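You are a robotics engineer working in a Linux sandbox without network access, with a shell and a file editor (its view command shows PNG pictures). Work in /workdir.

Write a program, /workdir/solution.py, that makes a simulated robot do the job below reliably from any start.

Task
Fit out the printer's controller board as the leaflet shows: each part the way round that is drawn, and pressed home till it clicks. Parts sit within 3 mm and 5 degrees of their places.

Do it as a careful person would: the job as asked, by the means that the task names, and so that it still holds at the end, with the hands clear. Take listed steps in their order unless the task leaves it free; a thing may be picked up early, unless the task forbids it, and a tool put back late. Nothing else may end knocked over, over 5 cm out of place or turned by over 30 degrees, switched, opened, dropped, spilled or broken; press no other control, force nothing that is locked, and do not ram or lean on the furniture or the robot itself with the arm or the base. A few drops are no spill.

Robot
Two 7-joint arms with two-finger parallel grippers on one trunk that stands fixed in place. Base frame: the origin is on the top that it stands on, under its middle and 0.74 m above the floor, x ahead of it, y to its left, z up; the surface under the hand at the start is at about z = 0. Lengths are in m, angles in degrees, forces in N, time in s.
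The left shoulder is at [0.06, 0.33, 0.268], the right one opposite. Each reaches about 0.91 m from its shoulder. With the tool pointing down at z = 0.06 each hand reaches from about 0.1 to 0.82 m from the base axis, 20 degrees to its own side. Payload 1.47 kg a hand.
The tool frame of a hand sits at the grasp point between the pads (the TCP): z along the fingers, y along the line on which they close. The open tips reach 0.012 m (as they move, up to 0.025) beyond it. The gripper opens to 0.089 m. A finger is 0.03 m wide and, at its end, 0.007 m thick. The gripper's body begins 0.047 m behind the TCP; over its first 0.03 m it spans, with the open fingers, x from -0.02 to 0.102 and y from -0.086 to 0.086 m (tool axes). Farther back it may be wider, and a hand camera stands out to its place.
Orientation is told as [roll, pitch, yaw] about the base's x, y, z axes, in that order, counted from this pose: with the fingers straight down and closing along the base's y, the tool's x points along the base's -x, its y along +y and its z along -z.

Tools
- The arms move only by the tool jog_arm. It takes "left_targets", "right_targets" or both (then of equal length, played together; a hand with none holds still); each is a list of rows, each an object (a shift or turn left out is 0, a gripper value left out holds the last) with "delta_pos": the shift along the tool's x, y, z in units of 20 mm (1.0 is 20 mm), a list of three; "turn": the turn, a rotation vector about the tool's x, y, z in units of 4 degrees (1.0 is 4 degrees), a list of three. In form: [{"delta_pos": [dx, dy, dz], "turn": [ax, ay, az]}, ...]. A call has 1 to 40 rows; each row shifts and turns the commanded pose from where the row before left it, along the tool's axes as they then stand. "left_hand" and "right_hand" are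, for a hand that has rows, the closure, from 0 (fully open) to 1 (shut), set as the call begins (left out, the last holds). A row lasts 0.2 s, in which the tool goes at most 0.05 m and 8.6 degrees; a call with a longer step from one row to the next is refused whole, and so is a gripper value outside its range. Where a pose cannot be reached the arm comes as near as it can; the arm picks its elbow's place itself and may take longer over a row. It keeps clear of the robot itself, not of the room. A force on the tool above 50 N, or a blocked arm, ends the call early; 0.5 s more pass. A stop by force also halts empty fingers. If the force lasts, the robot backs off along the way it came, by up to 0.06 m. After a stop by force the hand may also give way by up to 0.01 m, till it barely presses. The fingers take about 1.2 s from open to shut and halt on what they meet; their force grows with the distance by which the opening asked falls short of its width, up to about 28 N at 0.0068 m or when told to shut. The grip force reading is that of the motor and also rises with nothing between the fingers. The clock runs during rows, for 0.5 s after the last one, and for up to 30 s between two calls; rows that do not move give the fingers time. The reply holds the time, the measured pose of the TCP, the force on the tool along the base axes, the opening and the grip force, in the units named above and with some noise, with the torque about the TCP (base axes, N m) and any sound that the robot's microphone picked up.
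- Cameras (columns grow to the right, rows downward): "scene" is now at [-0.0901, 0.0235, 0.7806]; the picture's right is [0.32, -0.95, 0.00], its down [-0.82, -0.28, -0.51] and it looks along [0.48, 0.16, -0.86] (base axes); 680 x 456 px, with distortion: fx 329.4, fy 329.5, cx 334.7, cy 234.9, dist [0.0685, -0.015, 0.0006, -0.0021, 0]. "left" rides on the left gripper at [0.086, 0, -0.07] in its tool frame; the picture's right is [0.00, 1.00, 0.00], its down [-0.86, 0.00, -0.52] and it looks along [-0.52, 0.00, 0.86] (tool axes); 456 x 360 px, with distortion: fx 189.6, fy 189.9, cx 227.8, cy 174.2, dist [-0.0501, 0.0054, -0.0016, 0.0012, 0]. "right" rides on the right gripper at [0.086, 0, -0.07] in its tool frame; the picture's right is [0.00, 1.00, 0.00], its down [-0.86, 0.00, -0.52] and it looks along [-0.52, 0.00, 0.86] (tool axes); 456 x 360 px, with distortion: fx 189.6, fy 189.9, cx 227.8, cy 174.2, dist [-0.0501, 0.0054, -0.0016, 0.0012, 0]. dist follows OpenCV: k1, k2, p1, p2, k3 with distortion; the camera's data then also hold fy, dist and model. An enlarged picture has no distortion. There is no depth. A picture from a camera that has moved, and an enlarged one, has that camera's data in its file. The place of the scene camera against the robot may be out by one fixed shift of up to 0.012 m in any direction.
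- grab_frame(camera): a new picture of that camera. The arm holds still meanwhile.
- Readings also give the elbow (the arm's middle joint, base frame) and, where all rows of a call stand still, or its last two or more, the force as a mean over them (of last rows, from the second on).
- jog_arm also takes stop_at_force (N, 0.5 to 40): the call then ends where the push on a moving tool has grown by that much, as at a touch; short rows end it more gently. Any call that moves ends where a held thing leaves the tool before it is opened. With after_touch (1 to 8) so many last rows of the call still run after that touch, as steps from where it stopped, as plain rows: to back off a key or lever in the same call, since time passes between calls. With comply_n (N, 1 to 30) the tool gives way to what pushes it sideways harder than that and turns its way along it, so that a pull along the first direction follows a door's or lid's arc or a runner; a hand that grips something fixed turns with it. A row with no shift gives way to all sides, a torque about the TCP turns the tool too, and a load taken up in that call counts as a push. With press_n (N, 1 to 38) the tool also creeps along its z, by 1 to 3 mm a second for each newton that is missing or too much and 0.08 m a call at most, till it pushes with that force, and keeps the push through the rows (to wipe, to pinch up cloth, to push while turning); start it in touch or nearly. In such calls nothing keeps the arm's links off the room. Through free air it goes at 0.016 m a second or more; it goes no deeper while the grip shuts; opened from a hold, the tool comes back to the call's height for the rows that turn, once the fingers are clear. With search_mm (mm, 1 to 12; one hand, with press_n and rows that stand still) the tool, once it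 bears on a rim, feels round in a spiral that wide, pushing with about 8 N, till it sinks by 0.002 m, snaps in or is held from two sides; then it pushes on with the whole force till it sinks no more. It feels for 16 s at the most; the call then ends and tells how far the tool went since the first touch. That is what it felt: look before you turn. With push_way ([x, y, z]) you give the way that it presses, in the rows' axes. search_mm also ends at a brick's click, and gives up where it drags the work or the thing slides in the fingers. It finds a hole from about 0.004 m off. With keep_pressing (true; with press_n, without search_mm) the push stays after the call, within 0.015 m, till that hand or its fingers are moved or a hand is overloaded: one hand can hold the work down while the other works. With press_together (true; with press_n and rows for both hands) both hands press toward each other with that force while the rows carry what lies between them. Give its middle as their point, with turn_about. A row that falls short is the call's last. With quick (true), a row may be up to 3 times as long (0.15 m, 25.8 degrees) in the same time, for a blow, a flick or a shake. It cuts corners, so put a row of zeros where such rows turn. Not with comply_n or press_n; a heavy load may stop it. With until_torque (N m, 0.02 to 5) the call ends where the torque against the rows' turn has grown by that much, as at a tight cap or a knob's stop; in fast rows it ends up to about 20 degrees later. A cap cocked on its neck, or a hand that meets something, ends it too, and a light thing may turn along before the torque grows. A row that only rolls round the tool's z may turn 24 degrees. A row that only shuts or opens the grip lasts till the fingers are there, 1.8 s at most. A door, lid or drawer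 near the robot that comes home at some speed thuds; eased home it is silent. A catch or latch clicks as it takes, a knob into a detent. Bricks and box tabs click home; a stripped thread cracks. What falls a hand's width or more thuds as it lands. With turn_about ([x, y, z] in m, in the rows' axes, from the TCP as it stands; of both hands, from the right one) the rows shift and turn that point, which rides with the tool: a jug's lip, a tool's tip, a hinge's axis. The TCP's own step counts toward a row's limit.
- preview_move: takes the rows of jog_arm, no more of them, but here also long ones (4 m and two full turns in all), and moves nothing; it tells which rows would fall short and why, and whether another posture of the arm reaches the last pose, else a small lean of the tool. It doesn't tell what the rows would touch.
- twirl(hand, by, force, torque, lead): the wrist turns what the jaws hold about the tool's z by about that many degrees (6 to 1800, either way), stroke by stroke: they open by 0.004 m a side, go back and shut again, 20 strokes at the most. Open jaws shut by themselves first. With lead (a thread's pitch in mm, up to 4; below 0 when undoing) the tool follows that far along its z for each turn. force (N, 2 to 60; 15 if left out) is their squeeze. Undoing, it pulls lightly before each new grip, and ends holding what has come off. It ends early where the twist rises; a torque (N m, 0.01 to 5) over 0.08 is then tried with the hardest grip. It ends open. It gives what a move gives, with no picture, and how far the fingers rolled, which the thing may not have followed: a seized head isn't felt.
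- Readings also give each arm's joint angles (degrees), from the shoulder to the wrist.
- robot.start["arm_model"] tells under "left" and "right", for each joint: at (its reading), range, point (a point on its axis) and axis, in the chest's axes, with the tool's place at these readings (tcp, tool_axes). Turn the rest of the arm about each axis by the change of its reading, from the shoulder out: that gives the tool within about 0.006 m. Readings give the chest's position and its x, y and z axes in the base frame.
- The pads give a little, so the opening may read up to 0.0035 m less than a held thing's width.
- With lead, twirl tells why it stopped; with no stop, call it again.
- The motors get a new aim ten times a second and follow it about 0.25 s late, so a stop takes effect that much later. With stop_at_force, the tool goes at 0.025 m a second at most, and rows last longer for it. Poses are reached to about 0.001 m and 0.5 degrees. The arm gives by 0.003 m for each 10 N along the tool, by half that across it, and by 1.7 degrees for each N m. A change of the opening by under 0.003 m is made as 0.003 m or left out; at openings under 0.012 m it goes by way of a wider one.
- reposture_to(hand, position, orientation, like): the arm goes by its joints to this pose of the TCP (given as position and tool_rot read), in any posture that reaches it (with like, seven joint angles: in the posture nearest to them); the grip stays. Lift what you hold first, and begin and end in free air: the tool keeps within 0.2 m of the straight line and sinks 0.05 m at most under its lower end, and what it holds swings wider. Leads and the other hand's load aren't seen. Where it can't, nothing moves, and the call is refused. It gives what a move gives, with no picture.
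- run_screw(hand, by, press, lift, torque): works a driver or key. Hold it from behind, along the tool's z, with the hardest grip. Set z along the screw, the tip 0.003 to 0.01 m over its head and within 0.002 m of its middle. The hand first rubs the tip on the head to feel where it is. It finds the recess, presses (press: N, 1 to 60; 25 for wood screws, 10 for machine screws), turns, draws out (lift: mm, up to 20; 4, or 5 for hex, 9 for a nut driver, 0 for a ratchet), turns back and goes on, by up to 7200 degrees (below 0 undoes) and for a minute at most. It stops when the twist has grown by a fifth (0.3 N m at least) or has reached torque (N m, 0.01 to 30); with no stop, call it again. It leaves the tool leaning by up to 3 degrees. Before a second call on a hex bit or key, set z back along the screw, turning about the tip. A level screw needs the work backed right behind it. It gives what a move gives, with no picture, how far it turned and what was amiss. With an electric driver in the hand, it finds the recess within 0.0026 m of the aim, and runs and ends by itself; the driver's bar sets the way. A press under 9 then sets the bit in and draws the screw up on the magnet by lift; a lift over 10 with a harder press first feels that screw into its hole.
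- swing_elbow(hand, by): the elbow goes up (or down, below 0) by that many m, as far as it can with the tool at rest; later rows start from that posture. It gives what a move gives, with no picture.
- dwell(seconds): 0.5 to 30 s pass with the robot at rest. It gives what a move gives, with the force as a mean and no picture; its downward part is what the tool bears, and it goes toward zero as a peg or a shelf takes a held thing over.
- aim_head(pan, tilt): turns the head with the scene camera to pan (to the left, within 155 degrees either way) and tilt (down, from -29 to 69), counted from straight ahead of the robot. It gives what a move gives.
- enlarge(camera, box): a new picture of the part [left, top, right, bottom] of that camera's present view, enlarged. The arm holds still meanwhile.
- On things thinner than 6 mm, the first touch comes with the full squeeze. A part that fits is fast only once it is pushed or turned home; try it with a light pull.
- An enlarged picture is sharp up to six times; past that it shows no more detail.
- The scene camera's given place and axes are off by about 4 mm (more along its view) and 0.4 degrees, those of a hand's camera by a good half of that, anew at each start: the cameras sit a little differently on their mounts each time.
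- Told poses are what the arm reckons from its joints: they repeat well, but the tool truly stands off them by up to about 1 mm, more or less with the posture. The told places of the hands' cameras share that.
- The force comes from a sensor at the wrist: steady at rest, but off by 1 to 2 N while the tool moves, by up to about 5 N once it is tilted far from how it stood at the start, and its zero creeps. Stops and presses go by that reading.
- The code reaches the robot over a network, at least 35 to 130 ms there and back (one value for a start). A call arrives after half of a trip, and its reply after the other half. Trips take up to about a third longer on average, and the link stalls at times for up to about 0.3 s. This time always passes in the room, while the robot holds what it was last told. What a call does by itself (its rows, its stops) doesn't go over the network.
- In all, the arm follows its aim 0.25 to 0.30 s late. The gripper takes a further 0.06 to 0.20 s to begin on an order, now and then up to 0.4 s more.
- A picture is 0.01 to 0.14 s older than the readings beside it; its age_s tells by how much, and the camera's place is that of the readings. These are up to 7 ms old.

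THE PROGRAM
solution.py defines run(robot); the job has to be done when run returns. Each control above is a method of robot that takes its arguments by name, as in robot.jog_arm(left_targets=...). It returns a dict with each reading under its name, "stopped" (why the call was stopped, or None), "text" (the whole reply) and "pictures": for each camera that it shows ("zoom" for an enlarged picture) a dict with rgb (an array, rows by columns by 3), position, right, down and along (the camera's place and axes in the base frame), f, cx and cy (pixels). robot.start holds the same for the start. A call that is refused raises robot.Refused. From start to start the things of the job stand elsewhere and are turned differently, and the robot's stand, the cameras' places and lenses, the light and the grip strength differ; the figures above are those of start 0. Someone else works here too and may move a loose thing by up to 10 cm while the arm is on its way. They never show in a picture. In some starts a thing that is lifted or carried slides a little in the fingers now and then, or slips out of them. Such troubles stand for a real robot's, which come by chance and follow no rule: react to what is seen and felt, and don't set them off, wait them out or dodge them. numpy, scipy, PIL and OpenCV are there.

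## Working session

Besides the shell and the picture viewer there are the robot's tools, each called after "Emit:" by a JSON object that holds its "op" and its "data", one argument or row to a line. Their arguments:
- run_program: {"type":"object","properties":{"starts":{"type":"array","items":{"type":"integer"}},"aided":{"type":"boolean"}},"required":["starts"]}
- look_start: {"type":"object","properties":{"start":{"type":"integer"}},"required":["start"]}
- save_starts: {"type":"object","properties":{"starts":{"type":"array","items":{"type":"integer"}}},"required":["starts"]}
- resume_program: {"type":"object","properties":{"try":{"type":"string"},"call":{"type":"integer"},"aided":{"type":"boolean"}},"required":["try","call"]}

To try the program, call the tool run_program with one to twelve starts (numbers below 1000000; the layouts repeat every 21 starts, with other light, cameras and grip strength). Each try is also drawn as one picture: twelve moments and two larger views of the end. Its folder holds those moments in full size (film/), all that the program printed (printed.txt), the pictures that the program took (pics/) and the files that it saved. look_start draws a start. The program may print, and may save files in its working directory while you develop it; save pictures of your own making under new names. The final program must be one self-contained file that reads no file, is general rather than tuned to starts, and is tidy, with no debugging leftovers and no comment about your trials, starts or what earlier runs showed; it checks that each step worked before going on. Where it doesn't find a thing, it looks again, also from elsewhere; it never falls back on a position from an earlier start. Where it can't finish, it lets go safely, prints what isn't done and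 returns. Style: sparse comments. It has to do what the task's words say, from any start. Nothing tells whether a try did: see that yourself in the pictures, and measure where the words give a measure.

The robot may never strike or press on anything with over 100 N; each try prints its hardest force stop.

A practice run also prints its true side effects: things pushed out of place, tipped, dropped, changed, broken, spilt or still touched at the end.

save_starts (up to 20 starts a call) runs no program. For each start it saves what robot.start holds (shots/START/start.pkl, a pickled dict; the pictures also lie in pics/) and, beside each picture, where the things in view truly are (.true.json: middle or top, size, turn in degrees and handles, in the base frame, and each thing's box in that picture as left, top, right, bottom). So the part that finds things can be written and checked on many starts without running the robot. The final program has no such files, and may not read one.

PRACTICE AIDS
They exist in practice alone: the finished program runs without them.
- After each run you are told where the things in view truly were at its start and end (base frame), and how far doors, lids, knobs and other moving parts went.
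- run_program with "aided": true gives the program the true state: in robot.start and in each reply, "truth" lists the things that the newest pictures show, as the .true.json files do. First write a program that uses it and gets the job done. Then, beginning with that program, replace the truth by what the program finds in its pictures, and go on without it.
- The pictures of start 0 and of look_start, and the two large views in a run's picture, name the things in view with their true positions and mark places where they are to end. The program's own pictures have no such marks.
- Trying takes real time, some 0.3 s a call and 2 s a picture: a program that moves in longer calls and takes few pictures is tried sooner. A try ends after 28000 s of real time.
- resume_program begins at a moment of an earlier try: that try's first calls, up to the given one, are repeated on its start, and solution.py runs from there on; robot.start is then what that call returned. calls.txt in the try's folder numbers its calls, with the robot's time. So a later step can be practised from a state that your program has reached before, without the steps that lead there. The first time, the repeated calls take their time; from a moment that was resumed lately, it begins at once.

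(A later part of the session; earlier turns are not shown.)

Emit:
{"op": "run_program", "data": {
  "starts": [0,1,2,3,5,6,9,11,12,13,16,19],
  "aided": true
}}

```text
start 0: the simulator could not run this start; take another

start 1: the program ran to its end; ended at 809 s after 422 calls; force stops 0; side effects: none; picture: runs/027_start1/film.png
truly, at the start (base frame, m): controller board middle [0.525, 0.075, 0.044], turned -84.0 degrees; pillar middle [0.29, 0.07, 0.018], turned -55.0 degrees; pillar middle [0.319, -0.168, 0.018], turned -101.0 degrees; yellow relay middle [0.215, 0.13, 0.008], turned -57.0 degrees; motor driver middle [0.539, -0.073, 0.008], turned -165.0 degrees; motor driver middle [0.819, 0.092, 0.008], turned 101.0 degrees; wide terminal middle [0.755, 0.035, 0.007], turned 94.0 degrees; motor driver middle [0.645, 0.098, 0.008], turned -139.0 degrees; motor driver middle [0.642, -0.117, 0.008], turned -71.0 degrees; blue fuse middle [0.451, 0.285, 0.002], turned -13.0 degrees; blue fuse middle [0.391, 0.002, 0.002], turned -87.0 degrees; radio module middle [0.403, 0.105, 0.008], turned -8.0 degrees; motor driver middle [0.722, -0.075, 0.008], turned -166.0 degrees; narrow terminal middle [0.329, 0.048, 0.007], turned -79.0 degrees; narrow terminal middle [0.2, -0.001, 0.007], turned 149.0 degrees; memory card middle [0.304, -0.029, 0.02], turned 180.0 degrees
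truly, at the end (base frame, m): controller board middle [0.525, 0.075, 0.044], turned -84.0 degrees; pillar middle [0.55, 0.167, 0.06], turned 125.0 degrees; pillar middle [0.319, -0.168, 0.018], turned -101.0 degrees; yellow relay middle [0.215, 0.13, 0.008], turned -57.0 degrees; motor driver middle [0.539, -0.073, 0.008], turned -165.0 degrees; motor driver middle [0.819, 0.092, 0.008], turned 101.0 degrees; wide terminal middle [0.755, 0.035, 0.007], turned 94.0 degrees; motor driver middle [0.645, 0.098, 0.008], turned -139.0 degrees; motor driver middle [0.642, -0.117, 0.008], turned -71.0 degrees; blue fuse middle [0.485, 0.046, 0.053], turned 96.0 degrees; blue fuse middle [0.391, 0.002, 0.002], turned -87.0 degrees; radio module middle [0.526, 0.013, 0.052], turned -83.0 degrees; motor driver middle [0.722, -0.075, 0.008], turned -166.0 degrees; narrow terminal middle [0.329, 0.048, 0.007], turned -79.0 degrees; narrow terminal middle [0.2, -0.001, 0.007], turned 149.0 degrees; memory card middle [0.304, -0.029, 0.02], turned 180.0 degrees

start 2: the program ran to its end; ended at 527 s after 282 calls; force stops 0; side effects: none; picture: runs/027_start2/film.png
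truly, at the start (base frame, m): controller board middle [0.565, 0.089, 0.044], turned 93.0 degrees; pillar middle [0.461, -0.129, 0.018], turned 48.0 degrees; pillar middle [0.675, 0.041, 0.018], turned -54.0 degrees; yellow relay middle [0.415, 0.085, 0.008], turned -89.0 degrees; motor driver middle [0.719, 0.114, 0.008], turned 41.0 degrees; motor driver middle [0.74, -0.069, 0.008], turned 54.0 degrees; wide terminal middle [0.693, -0.006, 0.007], turned -136.0 degrees; motor driver middle [0.53, -0.058, 0.008], turned -168.0 degrees; motor driver middle [0.682, -0.129, 0.008], turned 14.0 degrees; blue fuse middle [0.241, 0.172, 0.002], turned -6.0 degrees; blue fuse middle [0.609, -0.122, 0.002], turned 17.0 degrees; radio module middle [0.43, 0.031, 0.008], turned 127.0 degrees; motor driver middle [0.682, 0.223, 0.008], turned 159.0 degrees; narrow terminal middle [0.327, -0.1, 0.007], turned 24.0 degrees; narrow terminal middle [0.485, -0.07, 0.007], turned 21.0 degrees; memory card middle [0.265, -0.007, 0.02], turned 179.0 degrees
truly, at the end (base frame, m): controller board middle [0.565, 0.089, 0.044], turned 93.0 degrees; pillar middle [0.461, -0.129, 0.018], turned 48.0 degrees; pillar middle [0.675, 0.041, 0.018], turned -54.0 degrees; yellow relay middle [0.415, 0.085, 0.008], turned -89.0 degrees; motor driver middle [0.532, 0.031, 0.056], turned 93.0 degrees; motor driver middle [0.74, -0.069, 0.008], turned 54.0 degrees; wide terminal middle [0.693, -0.006, 0.007], turned -136.0 degrees; motor driver middle [0.53, -0.058, 0.008], turned -168.0 degrees; motor driver middle [0.682, -0.129, 0.008], turned 14.0 degrees; blue fuse middle [0.606, 0.115, 0.054], turned -86.0 degrees; blue fuse middle [0.637, -0.055, 0.002], turned -174.0 degrees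; radio module middle [0.568, 0.152, 0.053], turned 94.0 degrees; motor driver middle [0.682, 0.223, 0.008], turned 159.0 degrees; narrow terminal middle [0.327, -0.1, 0.007], turned 24.0 degrees; narrow terminal middle [0.485, -0.07, 0.007], turned 21.0 degrees; memory card middle [0.265, -0.007, 0.02], turned 179.0 degrees

start 3: the program ran to its end; ended at 628 s after 330 calls; force stops 0; side effects: none; picture: runs/027_start3/film.png
truly, at the start (base frame, m): controller board middle [0.34, 0.27, 0.044], turned -134.0 degrees; pillar middle [0.265, 0.132, 0.018], turned -176.0 degrees; pillar middle [0.291, 0.092, 0.018], turned -53.0 degrees; yellow relay middle [0.217, 0.174, 0.008], turned -15.0 degrees; motor driver middle [0.592, 0.546, 0.008], turned 140.0 degrees; motor driver middle [0.714, 0.428, 0.008], turned -114.0 degrees; wide terminal middle [0.701, 0.482, 0.007], turned -28.0 degrees; motor driver middle [0.482, 0.486, 0.008], turned -154.0 degrees; motor driver middle [0.426, 0.182, 0.008], turned 166.0 degrees; blue fuse middle [0.255, 0.017, 0.002], turned 145.0 degrees; blue fuse middle [0.572, 0.371, 0.002], turned 80.0 degrees; radio module middle [0.191, 0.072, 0.008], turned -81.0 degrees; motor driver middle [0.53, 0.314, 0.008], turned 112.0 degrees; narrow terminal middle [0.228, -0.101, 0.007], turned 10.0 degrees; narrow terminal middle [0.354, 0.136, 0.007], turned -88.0 degrees; memory card middle [0.331, 0.002, 0.02], turned -143.0 degrees
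truly, at the end (base frame, m): controller board middle [0.34, 0.27, 0.044], turned -134.0 degrees; pillar middle [0.131, 0.411, 0.007], turned -75.0 degrees; pillar middle [0.291, 0.092, 0.018], turned -53.0 degrees; yellow relay middle [0.252, 0.24, 0.059], turned 46.0 degrees; motor driver middle [0.592, 0.546, 0.008], turned 140.0 degrees; motor driver middle [0.714, 0.428, 0.008], turned -114.0 degrees; wide terminal middle [0.701, 0.482, 0.007], turned -28.0 degrees; motor driver middle [0.482, 0.486, 0.008], turned -154.0 degrees; motor driver middle [0.426, 0.182, 0.008], turned 166.0 degrees; blue fuse middle [0.293, 0.282, 0.054], turned 47.0 degrees; blue fuse middle [0.572, 0.371, 0.002], turned 80.0 degrees; radio module middle [0.239, 0.067, 0.008], turned -90.0 degrees; motor driver middle [0.53, 0.314, 0.008], turned 112.0 degrees; narrow terminal middle [0.228, -0.101, 0.007], turned 10.0 degrees; narrow terminal middle [0.354, 0.136, 0.007], turned -88.0 degrees; memory card middle [0.178, -0.01, 0.001], turned 135.0 degrees

start 5: the program ran to its end; ended at 1195 s after 601 calls; force stops 0; side effects: none; picture: runs/027_start5/film.png
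truly, at the start (base frame, m): controller board middle [0.283, 0.252, 0.044], turned -117.0 degrees; pillar middle [0.291, -0.067, 0.018], turned -98.0 degrees; pillar middle [0.071, 0.064, 0.018], turned -170.0 degrees; yellow relay middle [0.395, 0.054, 0.008], turned -40.0 degrees; motor driver middle [0.657, 0.472, 0.008], turned 166.0 degrees; motor driver middle [0.478, 0.294, 0.008], turned 0.0 degrees; wide terminal middle [0.324, 0.52, 0.007], turned 34.0 degrees; motor driver middle [0.452, 0.39, 0.008], turned -8.0 degrees; motor driver middle [0.683, 0.425, 0.008], turned -104.0 degrees; blue fuse middle [0.456, 0.218, 0.002], turned -43.0 degrees; blue fuse middle [0.534, 0.244, 0.002], turned 170.0 degrees; radio module middle [0.443, 0.17, 0.008], turned 48.0 degrees; motor driver middle [0.374, 0.125, 0.008], turned -132.0 degrees; narrow terminal middle [0.07, 0.168, 0.007], turned -85.0 degrees; narrow terminal middle [0.146, 0.102, 0.007], turned -113.0 degrees; memory card middle [0.188, -0.046, 0.02], turned -127.0 degrees
truly, at the end (base frame, m): controller board middle [0.283, 0.251, 0.044], turned -116.0 degrees; pillar middle [0.291, -0.067, 0.018], turned -98.0 degrees; pillar middle [0.071, 0.064, 0.018], turned -170.0 degrees; yellow relay middle [0.395, 0.054, 0.008], turned -40.0 degrees; motor driver middle [0.657, 0.472, 0.008], turned 166.0 degrees; motor driver middle [0.478, 0.294, 0.008], turned 0.0 degrees; wide terminal middle [0.324, 0.52, 0.007], turned 34.0 degrees; motor driver middle [0.452, 0.39, 0.008], turned -8.0 degrees; motor driver middle [0.683, 0.425, 0.008], turned -104.0 degrees; blue fuse middle [0.234, 0.248, 0.055], turned 64.0 degrees; blue fuse middle [0.534, 0.244, 0.002], turned 170.0 degrees; radio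 module middle [0.443, 0.17, 0.008], turned 48.0 degrees; motor driver middle [0.34, 0.285, 0.056], turned -116.0 degrees; narrow terminal middle [0.07, 0.168, 0.007], turned -85.0 degrees; narrow terminal middle [0.146, 0.102, 0.007], turned -113.0 degrees; memory card middle [0.21, 0.359, 0.001], turned 77.0 degrees

start 6: the program ran to its end; ended at 684 s after 388 calls; force stops 0; side effects: none; picture: runs/027_start6/film.png
truly, at the start (base frame, m): controller board middle [0.358, -0.14, 0.044], turned -177.0 degrees; pillar middle [0.465, -0.31, 0.018], turned -95.0 degrees; pillar middle [0.143, -0.22, 0.018], turned 173.0 degrees; yellow relay middle [0.423, -0.256, 0.008], turned 132.0 degrees; motor driver middle [0.193, 0.102, 0.008], turned 56.0 degrees; motor driver middle [0.077, 0.051, 0.008], turned -85.0 degrees; wide terminal middle [0.371, 0.089, 0.007], turned -171.0 degrees; motor driver middle [0.113, -0.004, 0.008], turned 67.0 degrees; motor driver middle [0.166, 0.163, 0.008], turned -146.0 degrees; blue fuse middle [0.218, -0.301, 0.002], turned 109.0 degrees; blue fuse middle [0.265, -0.27, 0.002], turned 111.0 degrees; radio module middle [0.209, -0.131, 0.008], turned 166.0 degrees; motor driver middle [0.205, 0.296, 0.008], turned 132.0 degrees; narrow terminal middle [0.217, -0.007, 0.007], turned 123.0 degrees; narrow terminal middle [0.05, -0.211, 0.007], turned 124.0 degrees; memory card middle [0.358, -0.378, 0.02], turned -86.0 degrees
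truly, at the end (base frame, m): controller board middle [0.358, -0.14, 0.044], turned -177.0 degrees; pillar middle [0.465, -0.31, 0.018], turned -95.0 degrees; pillar middle [0.143, -0.22, 0.018], turned 173.0 degrees; yellow relay middle [0.273, -0.102, 0.059], turned -177.0 degrees; motor driver middle [0.193, 0.102, 0.008], turned 56.0 degrees; motor driver middle [0.077, 0.051, 0.008], turned -85.0 degrees; wide terminal middle [0.371, 0.089, 0.007], turned -171.0 degrees; motor driver middle [0.113, -0.004, 0.008], turned 67.0 degrees; motor driver middle [0.166, 0.163, 0.008], turned -146.0 degrees; blue fuse middle [0.218, -0.301, 0.002], turned 109.0 degrees; blue fuse middle [0.331, -0.099, 0.055], turned 3.0 degrees; radio module middle [0.295, -0.137, 0.053], turned -177.0 degrees; motor driver middle [0.205, 0.296, 0.008], turned 132.0 degrees; narrow terminal middle [0.217, -0.007, 0.007], turned 123.0 degrees; narrow terminal middle [0.05, -0.211, 0.007], turned 124.0 degrees; memory card middle [0.358, -0.378, 0.02], turned -86.0 degrees

start 9: the program ran to its end; ended at 1127 s after 500 calls; force stops 0; side effects: none; picture: runs/027_start9/film.png
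truly, at the start (base frame, m): controller board middle [0.171, -0.131, 0.044], turned 170.0 degrees; pillar middle [0.148, -0.43, 0.018], turned -33.0 degrees; pillar middle [0.369, -0.105, 0.018], turned 129.0 degrees; yellow relay middle [0.26, -0.315, 0.008], turned 59.0 degrees; motor driver middle [0.175, 0.195, 0.008], turned -142.0 degrees; motor driver middle [0.407, 0.003, 0.008], turned -63.0 degrees; wide terminal middle [0.238, 0.134, 0.007], turned -58.0 degrees; motor driver middle [0.226, 0.086, 0.008], turned 109.0 degrees; motor driver middle [0.229, -0.002, 0.008], turned 87.0 degrees; blue fuse middle [0.177, -0.279, 0.002], turned -8.0 degrees; blue fuse middle [0.344, -0.253, 0.002], turned 103.0 degrees; radio module middle [0.39, -0.329, 0.008], turned 13.0 degrees; motor driver middle [0.139, 0.075, 0.008], turned -34.0 degrees; narrow terminal middle [0.011, -0.231, 0.007], turned -9.0 degrees; narrow terminal middle [0.352, -0.163, 0.007], turned -174.0 degrees; memory card middle [0.322, -0.443, 0.02], turned -93.0 degrees
truly, at the end (base frame, m): controller board middle [0.171, -0.132, 0.044], turned 170.0 degrees; pillar middle [0.148, -0.43, 0.018], turned -33.0 degrees; pillar middle [0.369, -0.105, 0.018], turned 129.0 degrees; yellow relay middle [0.26, -0.315, 0.008], turned 59.0 degrees; motor driver middle [0.175, 0.195, 0.008], turned -142.0 degrees; motor driver middle [0.407, 0.004, 0.008], turned -64.0 degrees; wide terminal middle [0.238, 0.134, 0.007], turned -58.0 degrees; motor driver middle [0.226, 0.086, 0.008], turned 109.0 degrees; motor driver middle [0.229, -0.002, 0.008], turned 87.0 degrees; blue fuse middle [0.358, -0.029, 0.002], turned 138.0 degrees; blue fuse middle [0.155, -0.086, 0.054], turned -8.0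 degrees; radio module middle [-0.084, -0.289, 0.008], turned -154.0 degrees; motor driver middle [0.139, 0.075, 0.008], turned -34.0 degrees; narrow terminal middle [0.011, -0.231, 0.007], turned -9.0 degrees; narrow terminal middle [0.214, -0.096, 0.054], turned 170.0 degrees; memory card middle [0.322, -0.443, 0.02], turned -93.0 degrees

start 11: the program ran to its end; ended at 966 s after 528 calls; force stops 0; side effects: none; picture: runs/027_start11/film.png
truly, at the start (base frame, m): controller board middle [0.362, 0.458, 0.044], turned 135.0 degrees; pillar middle [0.18, 0.132, 0.018], turned 167.0 degrees; pillar middle [0.329, 0.264, 0.018], turned -101.0 degrees; yellow relay middle [0.108, 0.197, 0.008], turned -177.0 degrees; motor driver middle [0.445, 0.525, 0.008], turned -85.0 degrees; motor driver middle [0.482, 0.372, 0.008], turned -17.0 degrees; wide terminal middle [0.604, 0.41, 0.007], turned 180.0 degrees; motor driver middle [0.545, 0.292, 0.008], turned 55.0 degrees; motor driver middle [0.316, 0.22, 0.008], turned -6.0 degrees; blue fuse middle [0.265, 0.274, 0.002], turned 176.0 degrees; blue fuse middle [0.232, 0.338, 0.002], turned -125.0 degrees; radio module middle [0.246, 0.191, 0.008], turned 21.0 degrees; motor driver middle [0.533, 0.405, 0.008], turned 148.0 degrees; narrow terminal middle [0.423, 0.308, 0.007], turned 99.0 degrees; narrow terminal middle [0.212, -0.036, 0.007], turned 132.0 degrees; memory card middle [0.26, 0.078, 0.02], turned -131.0 degrees
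truly, at the end (base frame, m): controller board middle [0.36, 0.456, 0.044], turned 135.0 degrees; pillar middle [0.18, 0.132, 0.018], turned 167.0 degrees; pillar middle [0.329, 0.264, 0.018], turned -101.0 degrees; yellow relay middle [0.108, 0.197, 0.008], turned -177.0 degrees; motor driver middle [0.445, 0.525, 0.008], turned -85.0 degrees; motor driver middle [0.482, 0.372, 0.008], turned -17.0 degrees; wide terminal middle [0.604, 0.41, 0.007], turned 180.0 degrees; motor driver middle [0.545, 0.292, 0.008], turned 55.0 degrees; motor driver middle [0.375, 0.391, 0.056], turned 136.0 degrees; blue fuse middle [0.372, 0.503, 0.054], turned 135.0 degrees; blue fuse middle [0.324, -0.041, 0.002], turned -136.0 degrees; radio module middle [0.246, 0.191, 0.008], turned 21.0 degrees; motor driver middle [0.533, 0.405, 0.008], turned 148.0 degrees; narrow terminal middle [0.423, 0.308, 0.007], turned 99.0 degrees; narrow terminal middle [0.212, -0.036, 0.007], turned 132.0 degrees; memory card middle [0.41, 0.413, 0.058], turned 136.0 degrees

start 12: the program ran to its end; ended at 777 s after 396 calls; force stops 0; side effects: none; picture: runs/027_start12/film.png
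truly, at the start (base frame, m): controller board middle [0.464, 0.572, 0.044], turned 114.0 degrees; pillar middle [0.217, 0.028, 0.018], turned -94.0 degrees; pillar middle [0.389, 0.255, 0.018], turned 99.0 degrees; yellow relay middle [0.146, 0.128, 0.008], turned -40.0 degrees; motor driver middle [0.535, 0.204, 0.008], turned -13.0 degrees; motor driver middle [0.452, 0.325, 0.008], turned 129.0 degrees; wide terminal middle [0.624, 0.507, 0.007], turned -139.0 degrees; motor driver middle [0.478, 0.155, 0.008], turned 53.0 degrees; motor driver middle [0.32, 0.371, 0.008], turned -157.0 degrees; blue fuse middle [0.499, 0.31, 0.002], turned 110.0 degrees; blue fuse middle [0.238, -0.071, 0.002], turned 166.0 degrees; radio module middle [0.248, 0.33, 0.008], turned -17.0 degrees; motor driver middle [0.4, 0.349, 0.008], turned -10.0 degrees; narrow terminal middle [0.207, -0.046, 0.007], turned -133.0 degrees; narrow terminal middle [0.306, -0.056, 0.007], turned 141.0 degrees; memory card middle [0.315, 0.067, 0.02], turned -146.0 degrees
truly, at the end (base frame, m): controller board middle [0.464, 0.572, 0.044], turned 114.0 degrees; pillar middle [0.217, 0.028, 0.018], turned -94.0 degrees; pillar middle [0.389, 0.255, 0.018], turned 99.0 degrees; yellow relay middle [0.146, 0.128, 0.008], turned -40.0 degrees; motor driver middle [0.535, 0.204, 0.008], turned -13.0 degrees; motor driver middle [0.452, 0.325, 0.008], turned 129.0 degrees; wide terminal middle [0.624, 0.507, 0.007], turned -139.0 degrees; motor driver middle [0.478, 0.155, 0.008], turned 53.0 degrees; motor driver middle [0.32, 0.371, 0.008], turned -157.0 degrees; blue fuse middle [0.499, 0.31, 0.002], turned 110.0 degrees; blue fuse middle [0.493, 0.611, 0.054], turned 116.0 degrees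; radio module middle [0.248, 0.33, 0.008], turned -17.0 degrees; motor driver middle [0.4, 0.349, 0.008], turned -10.0 degrees; narrow terminal middle [0.207, -0.046, 0.007], turned -133.0 degrees; narrow terminal middle [0.517, 0.556, 0.054], turned 114.0 degrees; memory card middle [0.511, 0.511, 0.05], turned -126.0 degrees

start 13: the program ran to its end; ended at 961 s after 449 calls; force stops 0; side effects: none; picture: runs/027_start13/film.png
truly, at the start (base frame, m): controller board middle [0.351, 0.411, 0.044], turned 2.0 degrees; pillar middle [0.235, 0.239, 0.018], turned -109.0 degrees; pillar middle [0.195, 0.026, 0.018], turned -43.0 degrees; yellow relay middle [0.387, 0.166, 0.008], turned 98.0 degrees; motor driver middle [0.488, 0.243, 0.008], turned -46.0 degrees; motor driver middle [0.529, 0.316, 0.008], turned -6.0 degrees; wide terminal middle [0.493, 0.512, 0.007], turned 138.0 degrees; motor driver middle [0.655, 0.563, 0.008], turned -89.0 degrees; motor driver middle [0.39, 0.238, 0.008], turned 39.0 degrees; blue fuse middle [0.157, 0.102, 0.002], turned 93.0 degrees; blue fuse middle [0.24, 0.301, 0.002], turned -38.0 degrees; radio module middle [0.328, 0.21, 0.008], turned 167.0 degrees; motor driver middle [0.612, 0.472, 0.008], turned -179.0 degrees; narrow terminal middle [0.277, 0.141, 0.007], turned -121.0 degrees; narrow terminal middle [0.545, 0.219, 0.007], turned 162.0 degrees; memory card middle [0.289, 0.022, 0.02], turned -127.0 degrees
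truly, at the end (base frame, m): controller board middle [0.351, 0.411, 0.044], turned 2.0 degrees; pillar middle [0.235, 0.239, 0.018], turned -109.0 degrees; pillar middle [0.195, 0.026, 0.018], turned -43.0 degrees; yellow relay middle [0.387, 0.166, 0.008], turned 98.0 degrees; motor driver middle [0.488, 0.243, 0.008], turned -46.0 degrees; motor driver middle [0.529, 0.316, 0.008], turned -6.0 degrees; wide terminal middle [0.277, 0.367, 0.054], turned -178.0 degrees; motor driver middle [0.655, 0.563, 0.008], turned -89.0 degrees; motor driver middle [0.39, 0.238, 0.008], turned 39.0 degrees; blue fuse middle [0.157, 0.102, 0.002], turned 93.0 degrees; blue fuse middle [0.377, 0.37, 0.054], turned -178.0 degrees; radio module middle [0.328, 0.21, 0.008], turned 167.0 degrees; motor driver middle [0.612, 0.472, 0.008], turned -179.0 degrees; narrow terminal middle [0.277, 0.141, 0.007], turned -121.0 degrees; narrow terminal middle [0.545, 0.219, 0.007], turned 162.0 degrees; memory card middle [0.312, 0.452, 0.052], turned 18.0 degrees

start 16: the program ran to its end; ended at 772 s after 421 calls; force stops 0; side effects: none; picture: runs/027_start16/film.png
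truly, at the start (base frame, m): controller board middle [0.34, 0.281, 0.044], turned -127.0 degrees; pillar middle [0.437, 0.139, 0.018], turned 162.0 degrees; pillar middle [0.477, 0.349, 0.018], turned -120.0 degrees; yellow relay middle [0.134, 0.198, 0.008], turned 156.0 degrees; motor driver middle [0.272, 0.439, 0.008], turned -143.0 degrees; motor driver middle [0.446, 0.422, 0.008], turned 159.0 degrees; wide terminal middle [0.425, 0.485, 0.007], turned -34.0 degrees; motor driver middle [0.545, 0.621, 0.008], turned -59.0 degrees; motor driver middle [0.663, 0.364, 0.008], turned -110.0 degrees; blue fuse middle [0.2, 0.341, 0.002], turned -111.0 degrees; blue fuse middle [0.21, 0.167, 0.002], turned -2.0 degrees; radio module middle [0.131, 0.01, 0.008], turned 140.0 degrees; motor driver middle [0.506, 0.23, 0.008], turned 22.0 degrees; narrow terminal middle [0.091, -0.034, 0.007], turned -143.0 degrees; narrow terminal middle [0.242, 0.106, 0.007], turned -36.0 degrees; memory card middle [0.301, 0.023, 0.02], turned -135.0 degrees
truly, at the end (base frame, m): controller board middle [0.34, 0.281, 0.044], turned -127.0 degrees; pillar middle [0.437, 0.139, 0.018], turned 162.0 degrees; pillar middle [0.477, 0.349, 0.018], turned -120.0 degrees; yellow relay middle [0.257, 0.24, 0.059], turned -126.0 degrees; motor driver middle [0.272, 0.439, 0.008], turned -143.0 degrees; motor driver middle [0.446, 0.422, 0.008], turned 159.0 degrees; wide terminal middle [0.425, 0.485, 0.007], turned -34.0 degrees; motor driver middle [0.545, 0.621, 0.008], turned -59.0 degrees; motor driver middle [0.663, 0.364, 0.008], turned -110.0 degrees; blue fuse middle [0.2, 0.341, 0.002], turned -111.0 degrees; blue fuse middle [0.292, 0.287, 0.053], turned -126.0 degrees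; motor driver middle [0.506, 0.23, 0.008], turned 22.0 degrees; narrow terminal middle [0.091, -0.034, 0.007], turned -143.0 degrees; narrow terminal middle [0.195, -0.001, 0.007], turned -105.0 degrees; memory card middle [0.301, 0.023, 0.02], turned -135.0 degrees; fan bridge middle [0.28, 0.158, 0.038], turned 79.0 degrees

start 19: the program ran to its end; ended at 1542 s after 761 calls; force stops 0; side effects: none; picture: runs/027_start19/film.png
truly, at the start (base frame, m): controller board middle [0.402, 0.296, 0.044], turned -135.0 degrees; pillar middle [0.216, 0.165, 0.018], turned -7.0 degrees; pillar middle [0.483, 0.206, 0.018], turned -165.0 degrees; yellow relay middle [0.218, 0.268, 0.008], turned -43.0 degrees; motor driver middle [0.773, 0.389, 0.008], turned 9.0 degrees; motor driver middle [0.281, 0.344, 0.008], turned 143.0 degrees; wide terminal middle [0.58, 0.234, 0.007], turned -48.0 degrees; motor driver middle [0.562, 0.422, 0.008], turned 165.0 degrees; motor driver middle [0.303, 0.473, 0.008], turned -141.0 degrees; blue fuse middle [0.339, -0.042, 0.002], turned -2.0 degrees; blue fuse middle [0.16, 0.013, 0.002], turned -169.0 degrees; radio module middle [0.279, 0.14, 0.008], turned 109.0 degrees; motor driver middle [0.616, 0.43, 0.008], turned 148.0 degrees; narrow terminal middle [0.183, 0.09, 0.007], turned -148.0 degrees; narrow terminal middle [0.29, -0.067, 0.007], turned 141.0 degrees; memory card middle [0.323, -0.004, 0.02], turned -136.0 degrees
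truly, at the end (base frame, m): controller board middle [0.402, 0.296, 0.044], turned -135.0 degrees; pillar middle [0.216, 0.165, 0.018], turned -7.0 degrees; pillar middle [0.513, 0.182, 0.007], turned -129.0 degrees; yellow relay middle [0.218, 0.268, 0.008], turned -43.0 degrees; motor driver middle [0.773, 0.389, 0.008], turned 9.0 degrees; motor driver middle [0.467, 0.31, 0.056], turned -135.0 degrees; wide terminal middle [0.58, 0.234, 0.007], turned -48.0 degrees; motor driver middle [0.562, 0.422, 0.008], turned 165.0 degrees; motor driver middle [0.303, 0.473, 0.008], turned -141.0 degrees; blue fuse middle [0.339, -0.042, 0.002], turned -2.0 degrees; blue fuse middle [0.355, 0.31, 0.054], turned 45.0 degrees; radio module middle [0.279, 0.14, 0.008], turned 109.0 degrees; motor driver middle [0.616, 0.43, 0.008], turned 148.0 degrees; narrow terminal middle [0.183, 0.09, 0.007], turned -148.0 degrees; narrow terminal middle [0.29, -0.067, 0.007], turned 141.0 degrees; memory card middle [0.455, 0.336, 0.055], turned -136.0 degrees
```

```bash
cd /workdir && wc -l src/* && for s in 1 2 3 5 6 9 11 12 13 16 19; do echo "=== $s"; grep -E "TROUBLE|GIVEUP|CRASH|FITTED|drag|DROP" runs/027_start$s/log.txt | cut -c1-150 | grep -v "FITTED driver" ; cat runs/027_start$s/printed.txt | tail -3; done
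```

```text
    88 src/a_head.py
    79 src/b_kin.py
   118 src/c_shapes.py
   196 src/d_things.py
   355 src/e_vision.py
   204 src/f_space.py
   331 src/g_rig.py
   202 src/h_find.py
   283 src/i_plan.py
   133 src/j_look.py
   351 src/k_skills.py
    96 src/l_main.py
  2436 total
=== 1
66s c33 TROUBLE the radio was dropped for the test
133s c61 TROUBLE the radio slipped out of the fingers
302s c155 FITTED radio [('radio module', [0.526, 0.013, 0.052], -83.0, 0)] [524.0 12.5 52.0] -83.58
331s c173 TROUBLE the fuse was dropped for the test
411s c221 TROUBLE the fuse slipped out of the fingers
466s c247 TROUBLE the fingers did not close on the fuse
469s c249 TROUBLE the fuse has to be looked at anew
591s c323 FITTED fuse [('blue fuse', [0.485, 0.046, 0.053], 96.0, 0)] [487.9 46.8 53.9] -83.58
612s c334 TROUBLE the pillar was dropped for the test
782s c420 FITTED pillar [('pillar', [0.55, 0.167, 0.06], 125.0, 0)] [552.7 166.7 59.7] -143.74
782s c420 TROUBLE there is no way to take up a fan bridge
789s c421 TROUBLE there is no way to take up a fan bridge
789s c421 TROUBLE there is no way to take up a fan bridge
789s c421 TROUBLE there is no way to take up a fan bridge
789s c421 TROUBLE there is no way to take up a fan bridge
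789s c421 TROUBLE there is no way to take up a fan bridge
789s c421 TROUBLE there is no way to take up a fan bridge
789s c421 TROUBLE there is no way to take up a fan bridge
789s c421 TROUBLE there is no way to take up a fan bridge
789s c421 TROUBLE there is no way to take up a fan bridge
789s c421 TROUBLE there is no way to take up a fan bridge
789s c421 TROUBLE there is no way to take up a fan bridge
789s c421 TROUBLE there is no way to take up a fan bridge
789s c421 TROUBLE there is no way to take up a fan bridge
789s c421 TROUBLE there is no way to take up a fan bridge
789s c421 TROUBLE there is no way to take up a fan bridge
789s c421 TROUBLE there is no way to take up a fan bridge
789s c421 GIVEUP there is no way to take up a fan bridge
=== 2
65s c33 TROUBLE the driver was dropped for the test
219s c118 TROUBLE the radio was dropped for the test
368s c198 FITTED radio [('radio module', [0.568, 0.152, 0.053], 94.0, 2)] [569.0 152.1 51.6] 93.25
395s c216 TROUBLE the fuse was dropped for the test
502s c279 FITTED fuse [('blue fuse', [0.606, 0.115, 0.054], -86.0, 2)] [607.2 115.7 53.1] -86.96
502s c279 TROUBLE there is no way to take up a fan bridge
508s c280 TROUBLE there is no way to take up a fan bridge
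508s c280 TROUBLE there is no way to take up a fan bridge
508s c280 TROUBLE there is no way to take up a fan bridge
508s c280 TROUBLE there is no way to take up a fan bridge
508s c280 TROUBLE there is no way to take up a fan bridge
508s c280 TROUBLE there is no way to take up a fan bridge
508s c280 TROUBLE there is no way to take up a fan bridge
508s c280 TROUBLE there is no way to take up a fan bridge
508s c280 TROUBLE there is no way to take up a fan bridge
508s c280 TROUBLE there is no way to take up a fan bridge
508s c280 TROUBLE there is no way to take up a fan bridge
508s c280 TROUBLE there is no way to take up a fan bridge
508s c280 TROUBLE there is no way to take up a fan bridge
508s c280 TROUBLE there is no way to take up a fan bridge
508s c280 TROUBLE there is no way to take up a fan bridge
508s c280 TROUBLE there is no way to take up a fan bridge
508s c280 GIVEUP there is no way to take up a fan bridge
=== 3
74s c37 TROUBLE the card was dropped for the test
169s c81 TROUBLE the fingers did not close on the card
171s c83 TROUBLE there is no way to take up a card
173s c84 TROUBLE there is no way to take up a card
174s c85 TROUBLE there is no way to take up a card
174s c85 TROUBLE there is no way to take up a card
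174s c85 TROUBLE there is no way to take up a card
174s c85 TROUBLE there is no way to take up a card
174s c85 TROUBLE there is no way to take up a card
174s c85 TROUBLE there is no way to take up a card
174s c85 TROUBLE there is no way to take up a card
174s c85 TROUBLE there is no way to take up a card
174s c85 TROUBLE there is no way to take up a card
174s c85 TROUBLE there is no way to take up a card
174s c85 TROUBLE there is no way to take up a card
174s c85 TROUBLE there is no way to take up a card
174s c85 TROUBLE there is no way to take up a card
174s c85 GIVEUP there is no way to take up a card
227s c100 TROUBLE the relay was dropped for the test
386s c185 FITTED relay [('yellow relay', [0.252, 0.24, 0.059], 46.0, 0)] [252.4 241.0 59.5] 46.18
412s c201 TROUBLE the fuse was dropped for the test
511s c260 FITTED fuse [('blue fuse', [0.293, 0.282, 0.054], 47.0, 2)] [292.4 282.6 53.8] -133.71
538s c275 TROUBLE the fan bridge was dropped for the test
624s c328 FITTED fan bridge [] [366.5 245.8 86.6] 46.00
=== 5
72s c35 TROUBLE the driver was dropped for the test
127s c55 TROUBLE the driver can not be taken up from here
129s c56 TROUBLE there is no clear way for the arm
153s c68 TROUBLE the driver is caught
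349s c172 TROUBLE the card was dropped for the test
433s c209 TROUBLE the fingers did not close on the card
466s c227 TROUBLE the fingers did not close on the card
470s c230 TROUBLE the card has to be looked at anew
548s c257 TROUBLE the card is not where it was
680s c328 TROUBLE the card is not where it was
693s c339 TROUBLE there is no way to take up a card
693s c339 TROUBLE there is no way to take up a card
693s c339 TROUBLE there is no way to take up a card
693s c339 TROUBLE there is no way to take up a card
693s c339 TROUBLE there is no way to take up a card
693s c339 TROUBLE there is no way to take up a card
693s c339 TROUBLE there is no way to take up a card
693s c339 TROUBLE there is no way to take up a card
693s c339 TROUBLE there is no way to take up a card
693s c339 TROUBLE there is no way to take up a card
693s c339 TROUBLE there is no way to take up a card
693s c339 GIVEUP there is no way to take up a card
760s c359 TROUBLE the fuse was dropped for the test
907s c438 FITTED fuse [('blue fuse', [0.235, 0.249, 0.055], 64.0, 3)] [234.8 249.4 53.2] 63.33
936s c452 TROUBLE the fan bridge was dropped for the test
989s c477 TROUBLE the fingers met something
998s c483 TROUBLE the fingers met something
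999s c484 TROUBLE the fan bridge has to be looked at anew
1037s c504 TROUBLE the fingers met something
1046s c510 TROUBLE the fingers met something
1047s c511 TROUBLE the fan bridge has to be looked at anew
1105s c537 TROUBLE the fingers met something
1190s c589 FITTED fan bridge [] [315.2 236.1 86.4] -116.22
=== 6
68s c34 TROUBLE the radio was dropped for the test
192s c99 FITTED radio [('radio module', [0.296, -0.137, 0.053], -177.0, 1)] [295.2 -137.0 51.7] -176.58
209s c111 TROUBLE the relay was dropped for the test
433s c235 FITTED relay [('yellow relay', [0.273, -0.102, 0.059], -177.0, 0)] [273.7 -102.4 58.9] 3.17
460s c251 TROUBLE the fuse was dropped for the test
552s c310 FITTED fuse [('blue fuse', [0.332, -0.099, 0.055], 3.0, 2)] [331.8 -98.2 53.3] -176.73
588s c331 TROUBLE the fan bridge was dropped for the test
588s c331 TROUBLE there is no clear way for the arm
680s c386 FITTED fan bridge [] [360.4 -175.2 86.5] 3.14
=== 9
69s c34 TROUBLE the radio was dropped for the test
152s c56 TROUBLE there is no clear way for the arm
165s c57 TROUBLE there is no clear way for the arm
177s c59 TROUBLE there is no clear way for the arm
191s c61 TROUBLE there is no clear way for the arm
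191s c61 TROUBLE there is no clear way for the arm
210s c62 TROUBLE there is no clear way for the arm
223s c64 TROUBLE there is no clear way for the arm
236s c66 TROUBLE there is no clear way for the arm
236s c66 TROUBLE there is no clear way for the arm
256s c67 TROUBLE there is no clear way for the arm
269s c69 TROUBLE there is no clear way for the arm
282s c71 TROUBLE there is no clear way for the arm
282s c71 TROUBLE there is no clear way for the arm
301s c72 TROUBLE there is no clear way for the arm
315s c74 TROUBLE there is no clear way for the arm
330s c76 TROUBLE there is no clear way for the arm
330s c76 GIVEUP there is no clear way for the arm
356s c89 TROUBLE the narrow terminal was dropped for the test
500s c162 FITTED narrow terminal [('narrow terminal', [0.214, -0.096, 0.054], 170.0, 0)] [214.2 -94.7 54.2] 170.34
530s c179 TROUBLE the fuse was dropped for the test
622s c223 TROUBLE the fuse has moved
670s c255 TROUBLE the fuse slipped out of the fingers
739s c289 TROUBLE the fuse slipped out of the fingers
814s c324 TROUBLE the fuse slipped out of the fingers
877s c352 TROUBLE the fingers did not close on the fuse
879s c354 TROUBLE the fuse has to be looked at anew
1006s c423 FITTED fuse [('blue fuse', [0.155, -0.086, 0.054], -10.0, 1)] [154.8 -84.8 53.2] -9.82
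1031s c437 TROUBLE the fan bridge was dropped for the test
1123s c493 FITTED fan bridge [] [166.5 -166.9 86.6] -9.86
=== 11
75s c36 TROUBLE the driver was dropped for the test
301s c150 TROUBLE the driver slipped out of the fingers
435s c222 TROUBLE the card was dropped for the test
494s c251 TROUBLE the card can not be taken up from here
509s c260 TROUBLE the fingers did not close on the card
511s c262 TROUBLE the card has to be looked at anew
654s c343 FITTED card [('memory card', [0.41, 0.413, 0.058], 136.0, 1)] [410.8 412.5 58.2] 135.39
679s c359 TROUBLE the fuse was dropped for the test
836s c450 FITTED fuse [('blue fuse', [0.372, 0.503, 0.054], 135.0, 2)] [373.5 503.9 53.4] 135.63
867s c464 TROUBLE the fan bridge was dropped for the test
962s c524 FITTED fan bridge [] [334.6 430.9 86.5] 135.62
=== 12
79s c40 TROUBLE the card was dropped for the test
192s c84 TROUBLE the card is not where it was
247s c105 TROUBLE there is no way to take up a card
261s c106 TROUBLE there is no way to take up a card
261s c106 TROUBLE there is no way to take up a card
261s c106 TROUBLE there is no way to take up a card
261s c106 TROUBLE there is no way to take up a card
261s c106 TROUBLE there is no way to take up a card
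261s c106 TROUBLE there is no way to take up a card
261s c106 TROUBLE there is no way to take up a card
261s c106 TROUBLE there is no way to take up a card
261s c106 TROUBLE there is no way to take up a card
261s c106 TROUBLE there is no way to take up a card
261s c106 TROUBLE there is no way to take up a card
261s c106 TROUBLE there is no way to take up a card
261s c106 TROUBLE there is no way to take up a card
261s c106 TROUBLE there is no way to take up a card
261s c106 GIVEUP there is no way to take up a card
362s c154 FITTED narrow terminal [('narrow terminal', [0.517, 0.556, 0.054], 114.0, 0)] [518.4 556.5 53.8] 114.01
389s c169 TROUBLE the fuse was dropped for the test
421s c185 drag fuse [447.1 479.8 43.6] [-2.9 -15.0 0.0 0.0 0.0 -15.0]
441s c192 dragged [-0.7 -0.5 -0.5 -0.2 -0.3 0.2] [-1.9 -0.7 5.6]
542s c257 FITTED fuse [('blue fuse', [0.493, 0.611, 0.054], 114.0, 2)] [493.9 610.9 53.1] -66.05
566s c269 TROUBLE the fan bridge was dropped for the test
651s c314 TROUBLE the fan bridge has moved
654s c317 TROUBLE the fan bridge is not where it was
770s c392 FITTED fan bridge [] [430.0 557.9 86.3] -65.86
=== 13
81s c40 TROUBLE the card was dropped for the test
135s c59 TROUBLE the card is not where it was
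185s c84 TROUBLE the card is not where it was
236s c112 TROUBLE there is no way to take up a card
251s c113 TROUBLE there is no way to take up a card
263s c114 TROUBLE there is no way to take up a card
275s c115 TROUBLE there is no way to take up a card
290s c116 TROUBLE there is no way to take up a card
304s c117 TROUBLE there is no way to take up a card
315s c118 TROUBLE there is no way to take up a card
326s c119 TROUBLE there is no way to take up a card
336s c120 TROUBLE there is no way to take up a card
346s c121 TROUBLE there is no way to take up a card
360s c122 TROUBLE there is no way to take up a card
372s c123 TROUBLE there is no way to take up a card
384s c124 TROUBLE there is no way to take up a card
394s c125 TROUBLE there is no way to take up a card
403s c126 GIVEUP there is no way to take up a card
431s c142 TROUBLE the wide terminal was dropped for the test
477s c160 TROUBLE the wide terminal can not be taken up from here
565s c209 TROUBLE there is no clear way for the arm
628s c254 FITTED wide terminal [('wide terminal', [0.277, 0.367, 0.054], -178.0, 0)] [276.6 368.1 54.6] -177.86
659s c271 TROUBLE the fuse was dropped for the test
809s c357 FITTED fuse [('blue fuse', [0.377, 0.37, 0.054], -178.0, 1)] [376.2 369.2 53.2] -177.93
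842s c375 TROUBLE the fan bridge was dropped for the test
954s c443 FITTED fan bridge [] [350.9 447.0 86.6] -177.96
=== 16
67s c33 TROUBLE the radio was dropped for the test
304s c156 FITTED radio [('radio module', [0.298, 0.235, 0.052], -127.0, 1)] [298.2 235.1 51.9] -126.62
350s c179 TROUBLE the relay was dropped for the test
518s c271 FITTED relay [('yellow relay', [0.257, 0.24, 0.059], -127.0, 0)] [257.3 240.4 59.0] -126.49
552s c290 TROUBLE the fuse was dropped for the test
708s c379 FITTED fuse [('blue fuse', [0.292, 0.287, 0.053], -126.0, 1)] [291.1 286.9 53.5] -126.61
736s c394 TROUBLE the fan bridge was dropped for the test
756s c409 TROUBLE there is no way to take up a fan bridge
756s c409 TROUBLE there is no way to take up a fan bridge
756s c409 TROUBLE there is no way to take up a fan bridge
756s c409 TROUBLE there is no way to take up a fan bridge
756s c409 TROUBLE there is no way to take up a fan bridge
756s c409 TROUBLE there is no way to take up a fan bridge
756s c409 TROUBLE there is no way to take up a fan bridge
756s c409 TROUBLE there is no way to take up a fan bridge
756s c409 TROUBLE there is no way to take up a fan bridge
756s c409 TROUBLE there is no way to take up a fan bridge
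756s c409 TROUBLE there is no way to take up a fan bridge
756s c409 TROUBLE there is no way to take up a fan bridge
756s c409 TROUBLE there is no way to take up a fan bridge
756s c409 TROUBLE there is no way to take up a fan bridge
756s c409 TROUBLE there is no way to take up a fan bridge
756s c409 TROUBLE there is no way to take up a fan bridge
756s c409 GIVEUP there is no way to take up a fan bridge
=== 19
67s c33 TROUBLE the driver was dropped for the test
131s c57 TROUBLE the driver can not be taken up from here
211s c98 TROUBLE the driver is not where the other hand should have it
243s c120 TROUBLE the board is not where it was
257s c130 TROUBLE the board is not where it was
264s c139 TROUBLE the board is not where it was
301s c164 TROUBLE the board is not where it was
308s c171 TROUBLE the board is not where it was
315s c178 TROUBLE the board is not where it was
422s c245 TROUBLE the card was dropped for the test
487s c270 TROUBLE the card is not where it was
660s c346 TROUBLE the card is not where the other hand should have it
676s c357 TROUBLE the card is not where the other hand should have it
711s c381 TROUBLE the board is not where it was
716s c387 TROUBLE the board is not where it was
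722s c393 TROUBLE the board is not where it was
909s c469 TROUBLE there is no way to take up a card
928s c471 TROUBLE there is no way to take up a card
939s c472 TROUBLE there is no way to take up a card
952s c473 TROUBLE there is no way to take up a card
965s c474 TROUBLE there is no way to take up a card
978s c475 TROUBLE there is no way to take up a card
988s c476 TROUBLE there is no way to take up a card
999s c477 TROUBLE there is no way to take up a card
1011s c478 TROUBLE there is no way to take up a card
1024s c479 TROUBLE there is no way to take up a card
1036s c480 GIVEUP there is no way to take up a card
1075s c500 TROUBLE the fuse was dropped for the test
1230s c587 TROUBLE the fuse does not click home
1236s c591 TROUBLE the fuse can not be taken up from here
1348s c655 FITTED fuse [('blue fuse', [0.355, 0.31, 0.054], 45.0, 1)] [356.6 308.3 52.6] -135.38
1368s c667 TROUBLE the fan bridge was dropped for the test
1476s c732 TROUBLE the fan bridge does not click home
1479s c736 TROUBLE the fan bridge is not where it was
1503s c751 TROUBLE there is no way to take up a fan bridge
1516s c752 TROUBLE there is no way to take up a fan bridge
1519s c753 TROUBLE there is no way to take up a fan bridge
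1519s c753 TROUBLE there is no way to take up a fan bridge
1519s c753 TROUBLE there is no way to take up a fan bridge
1519s c753 TROUBLE there is no way to take up a fan bridge
1519s c753 TROUBLE there is no way to take up a fan bridge
1519s c753 TROUBLE there is no way to take up a fan bridge
1519s c753 TROUBLE there is no way to take up a fan bridge
1519s c753 TROUBLE there is no way to take up a fan bridge
1519s c753 TROUBLE there is no way to take up a fan bridge
1519s c753 TROUBLE there is no way to take up a fan bridge
1519s c753 TROUBLE there is no way to take up a fan bridge
1519s c753 TROUBLE there is no way to take up a fan bridge
1519s c753 GIVEUP there is no way to take up a fan bridge
```

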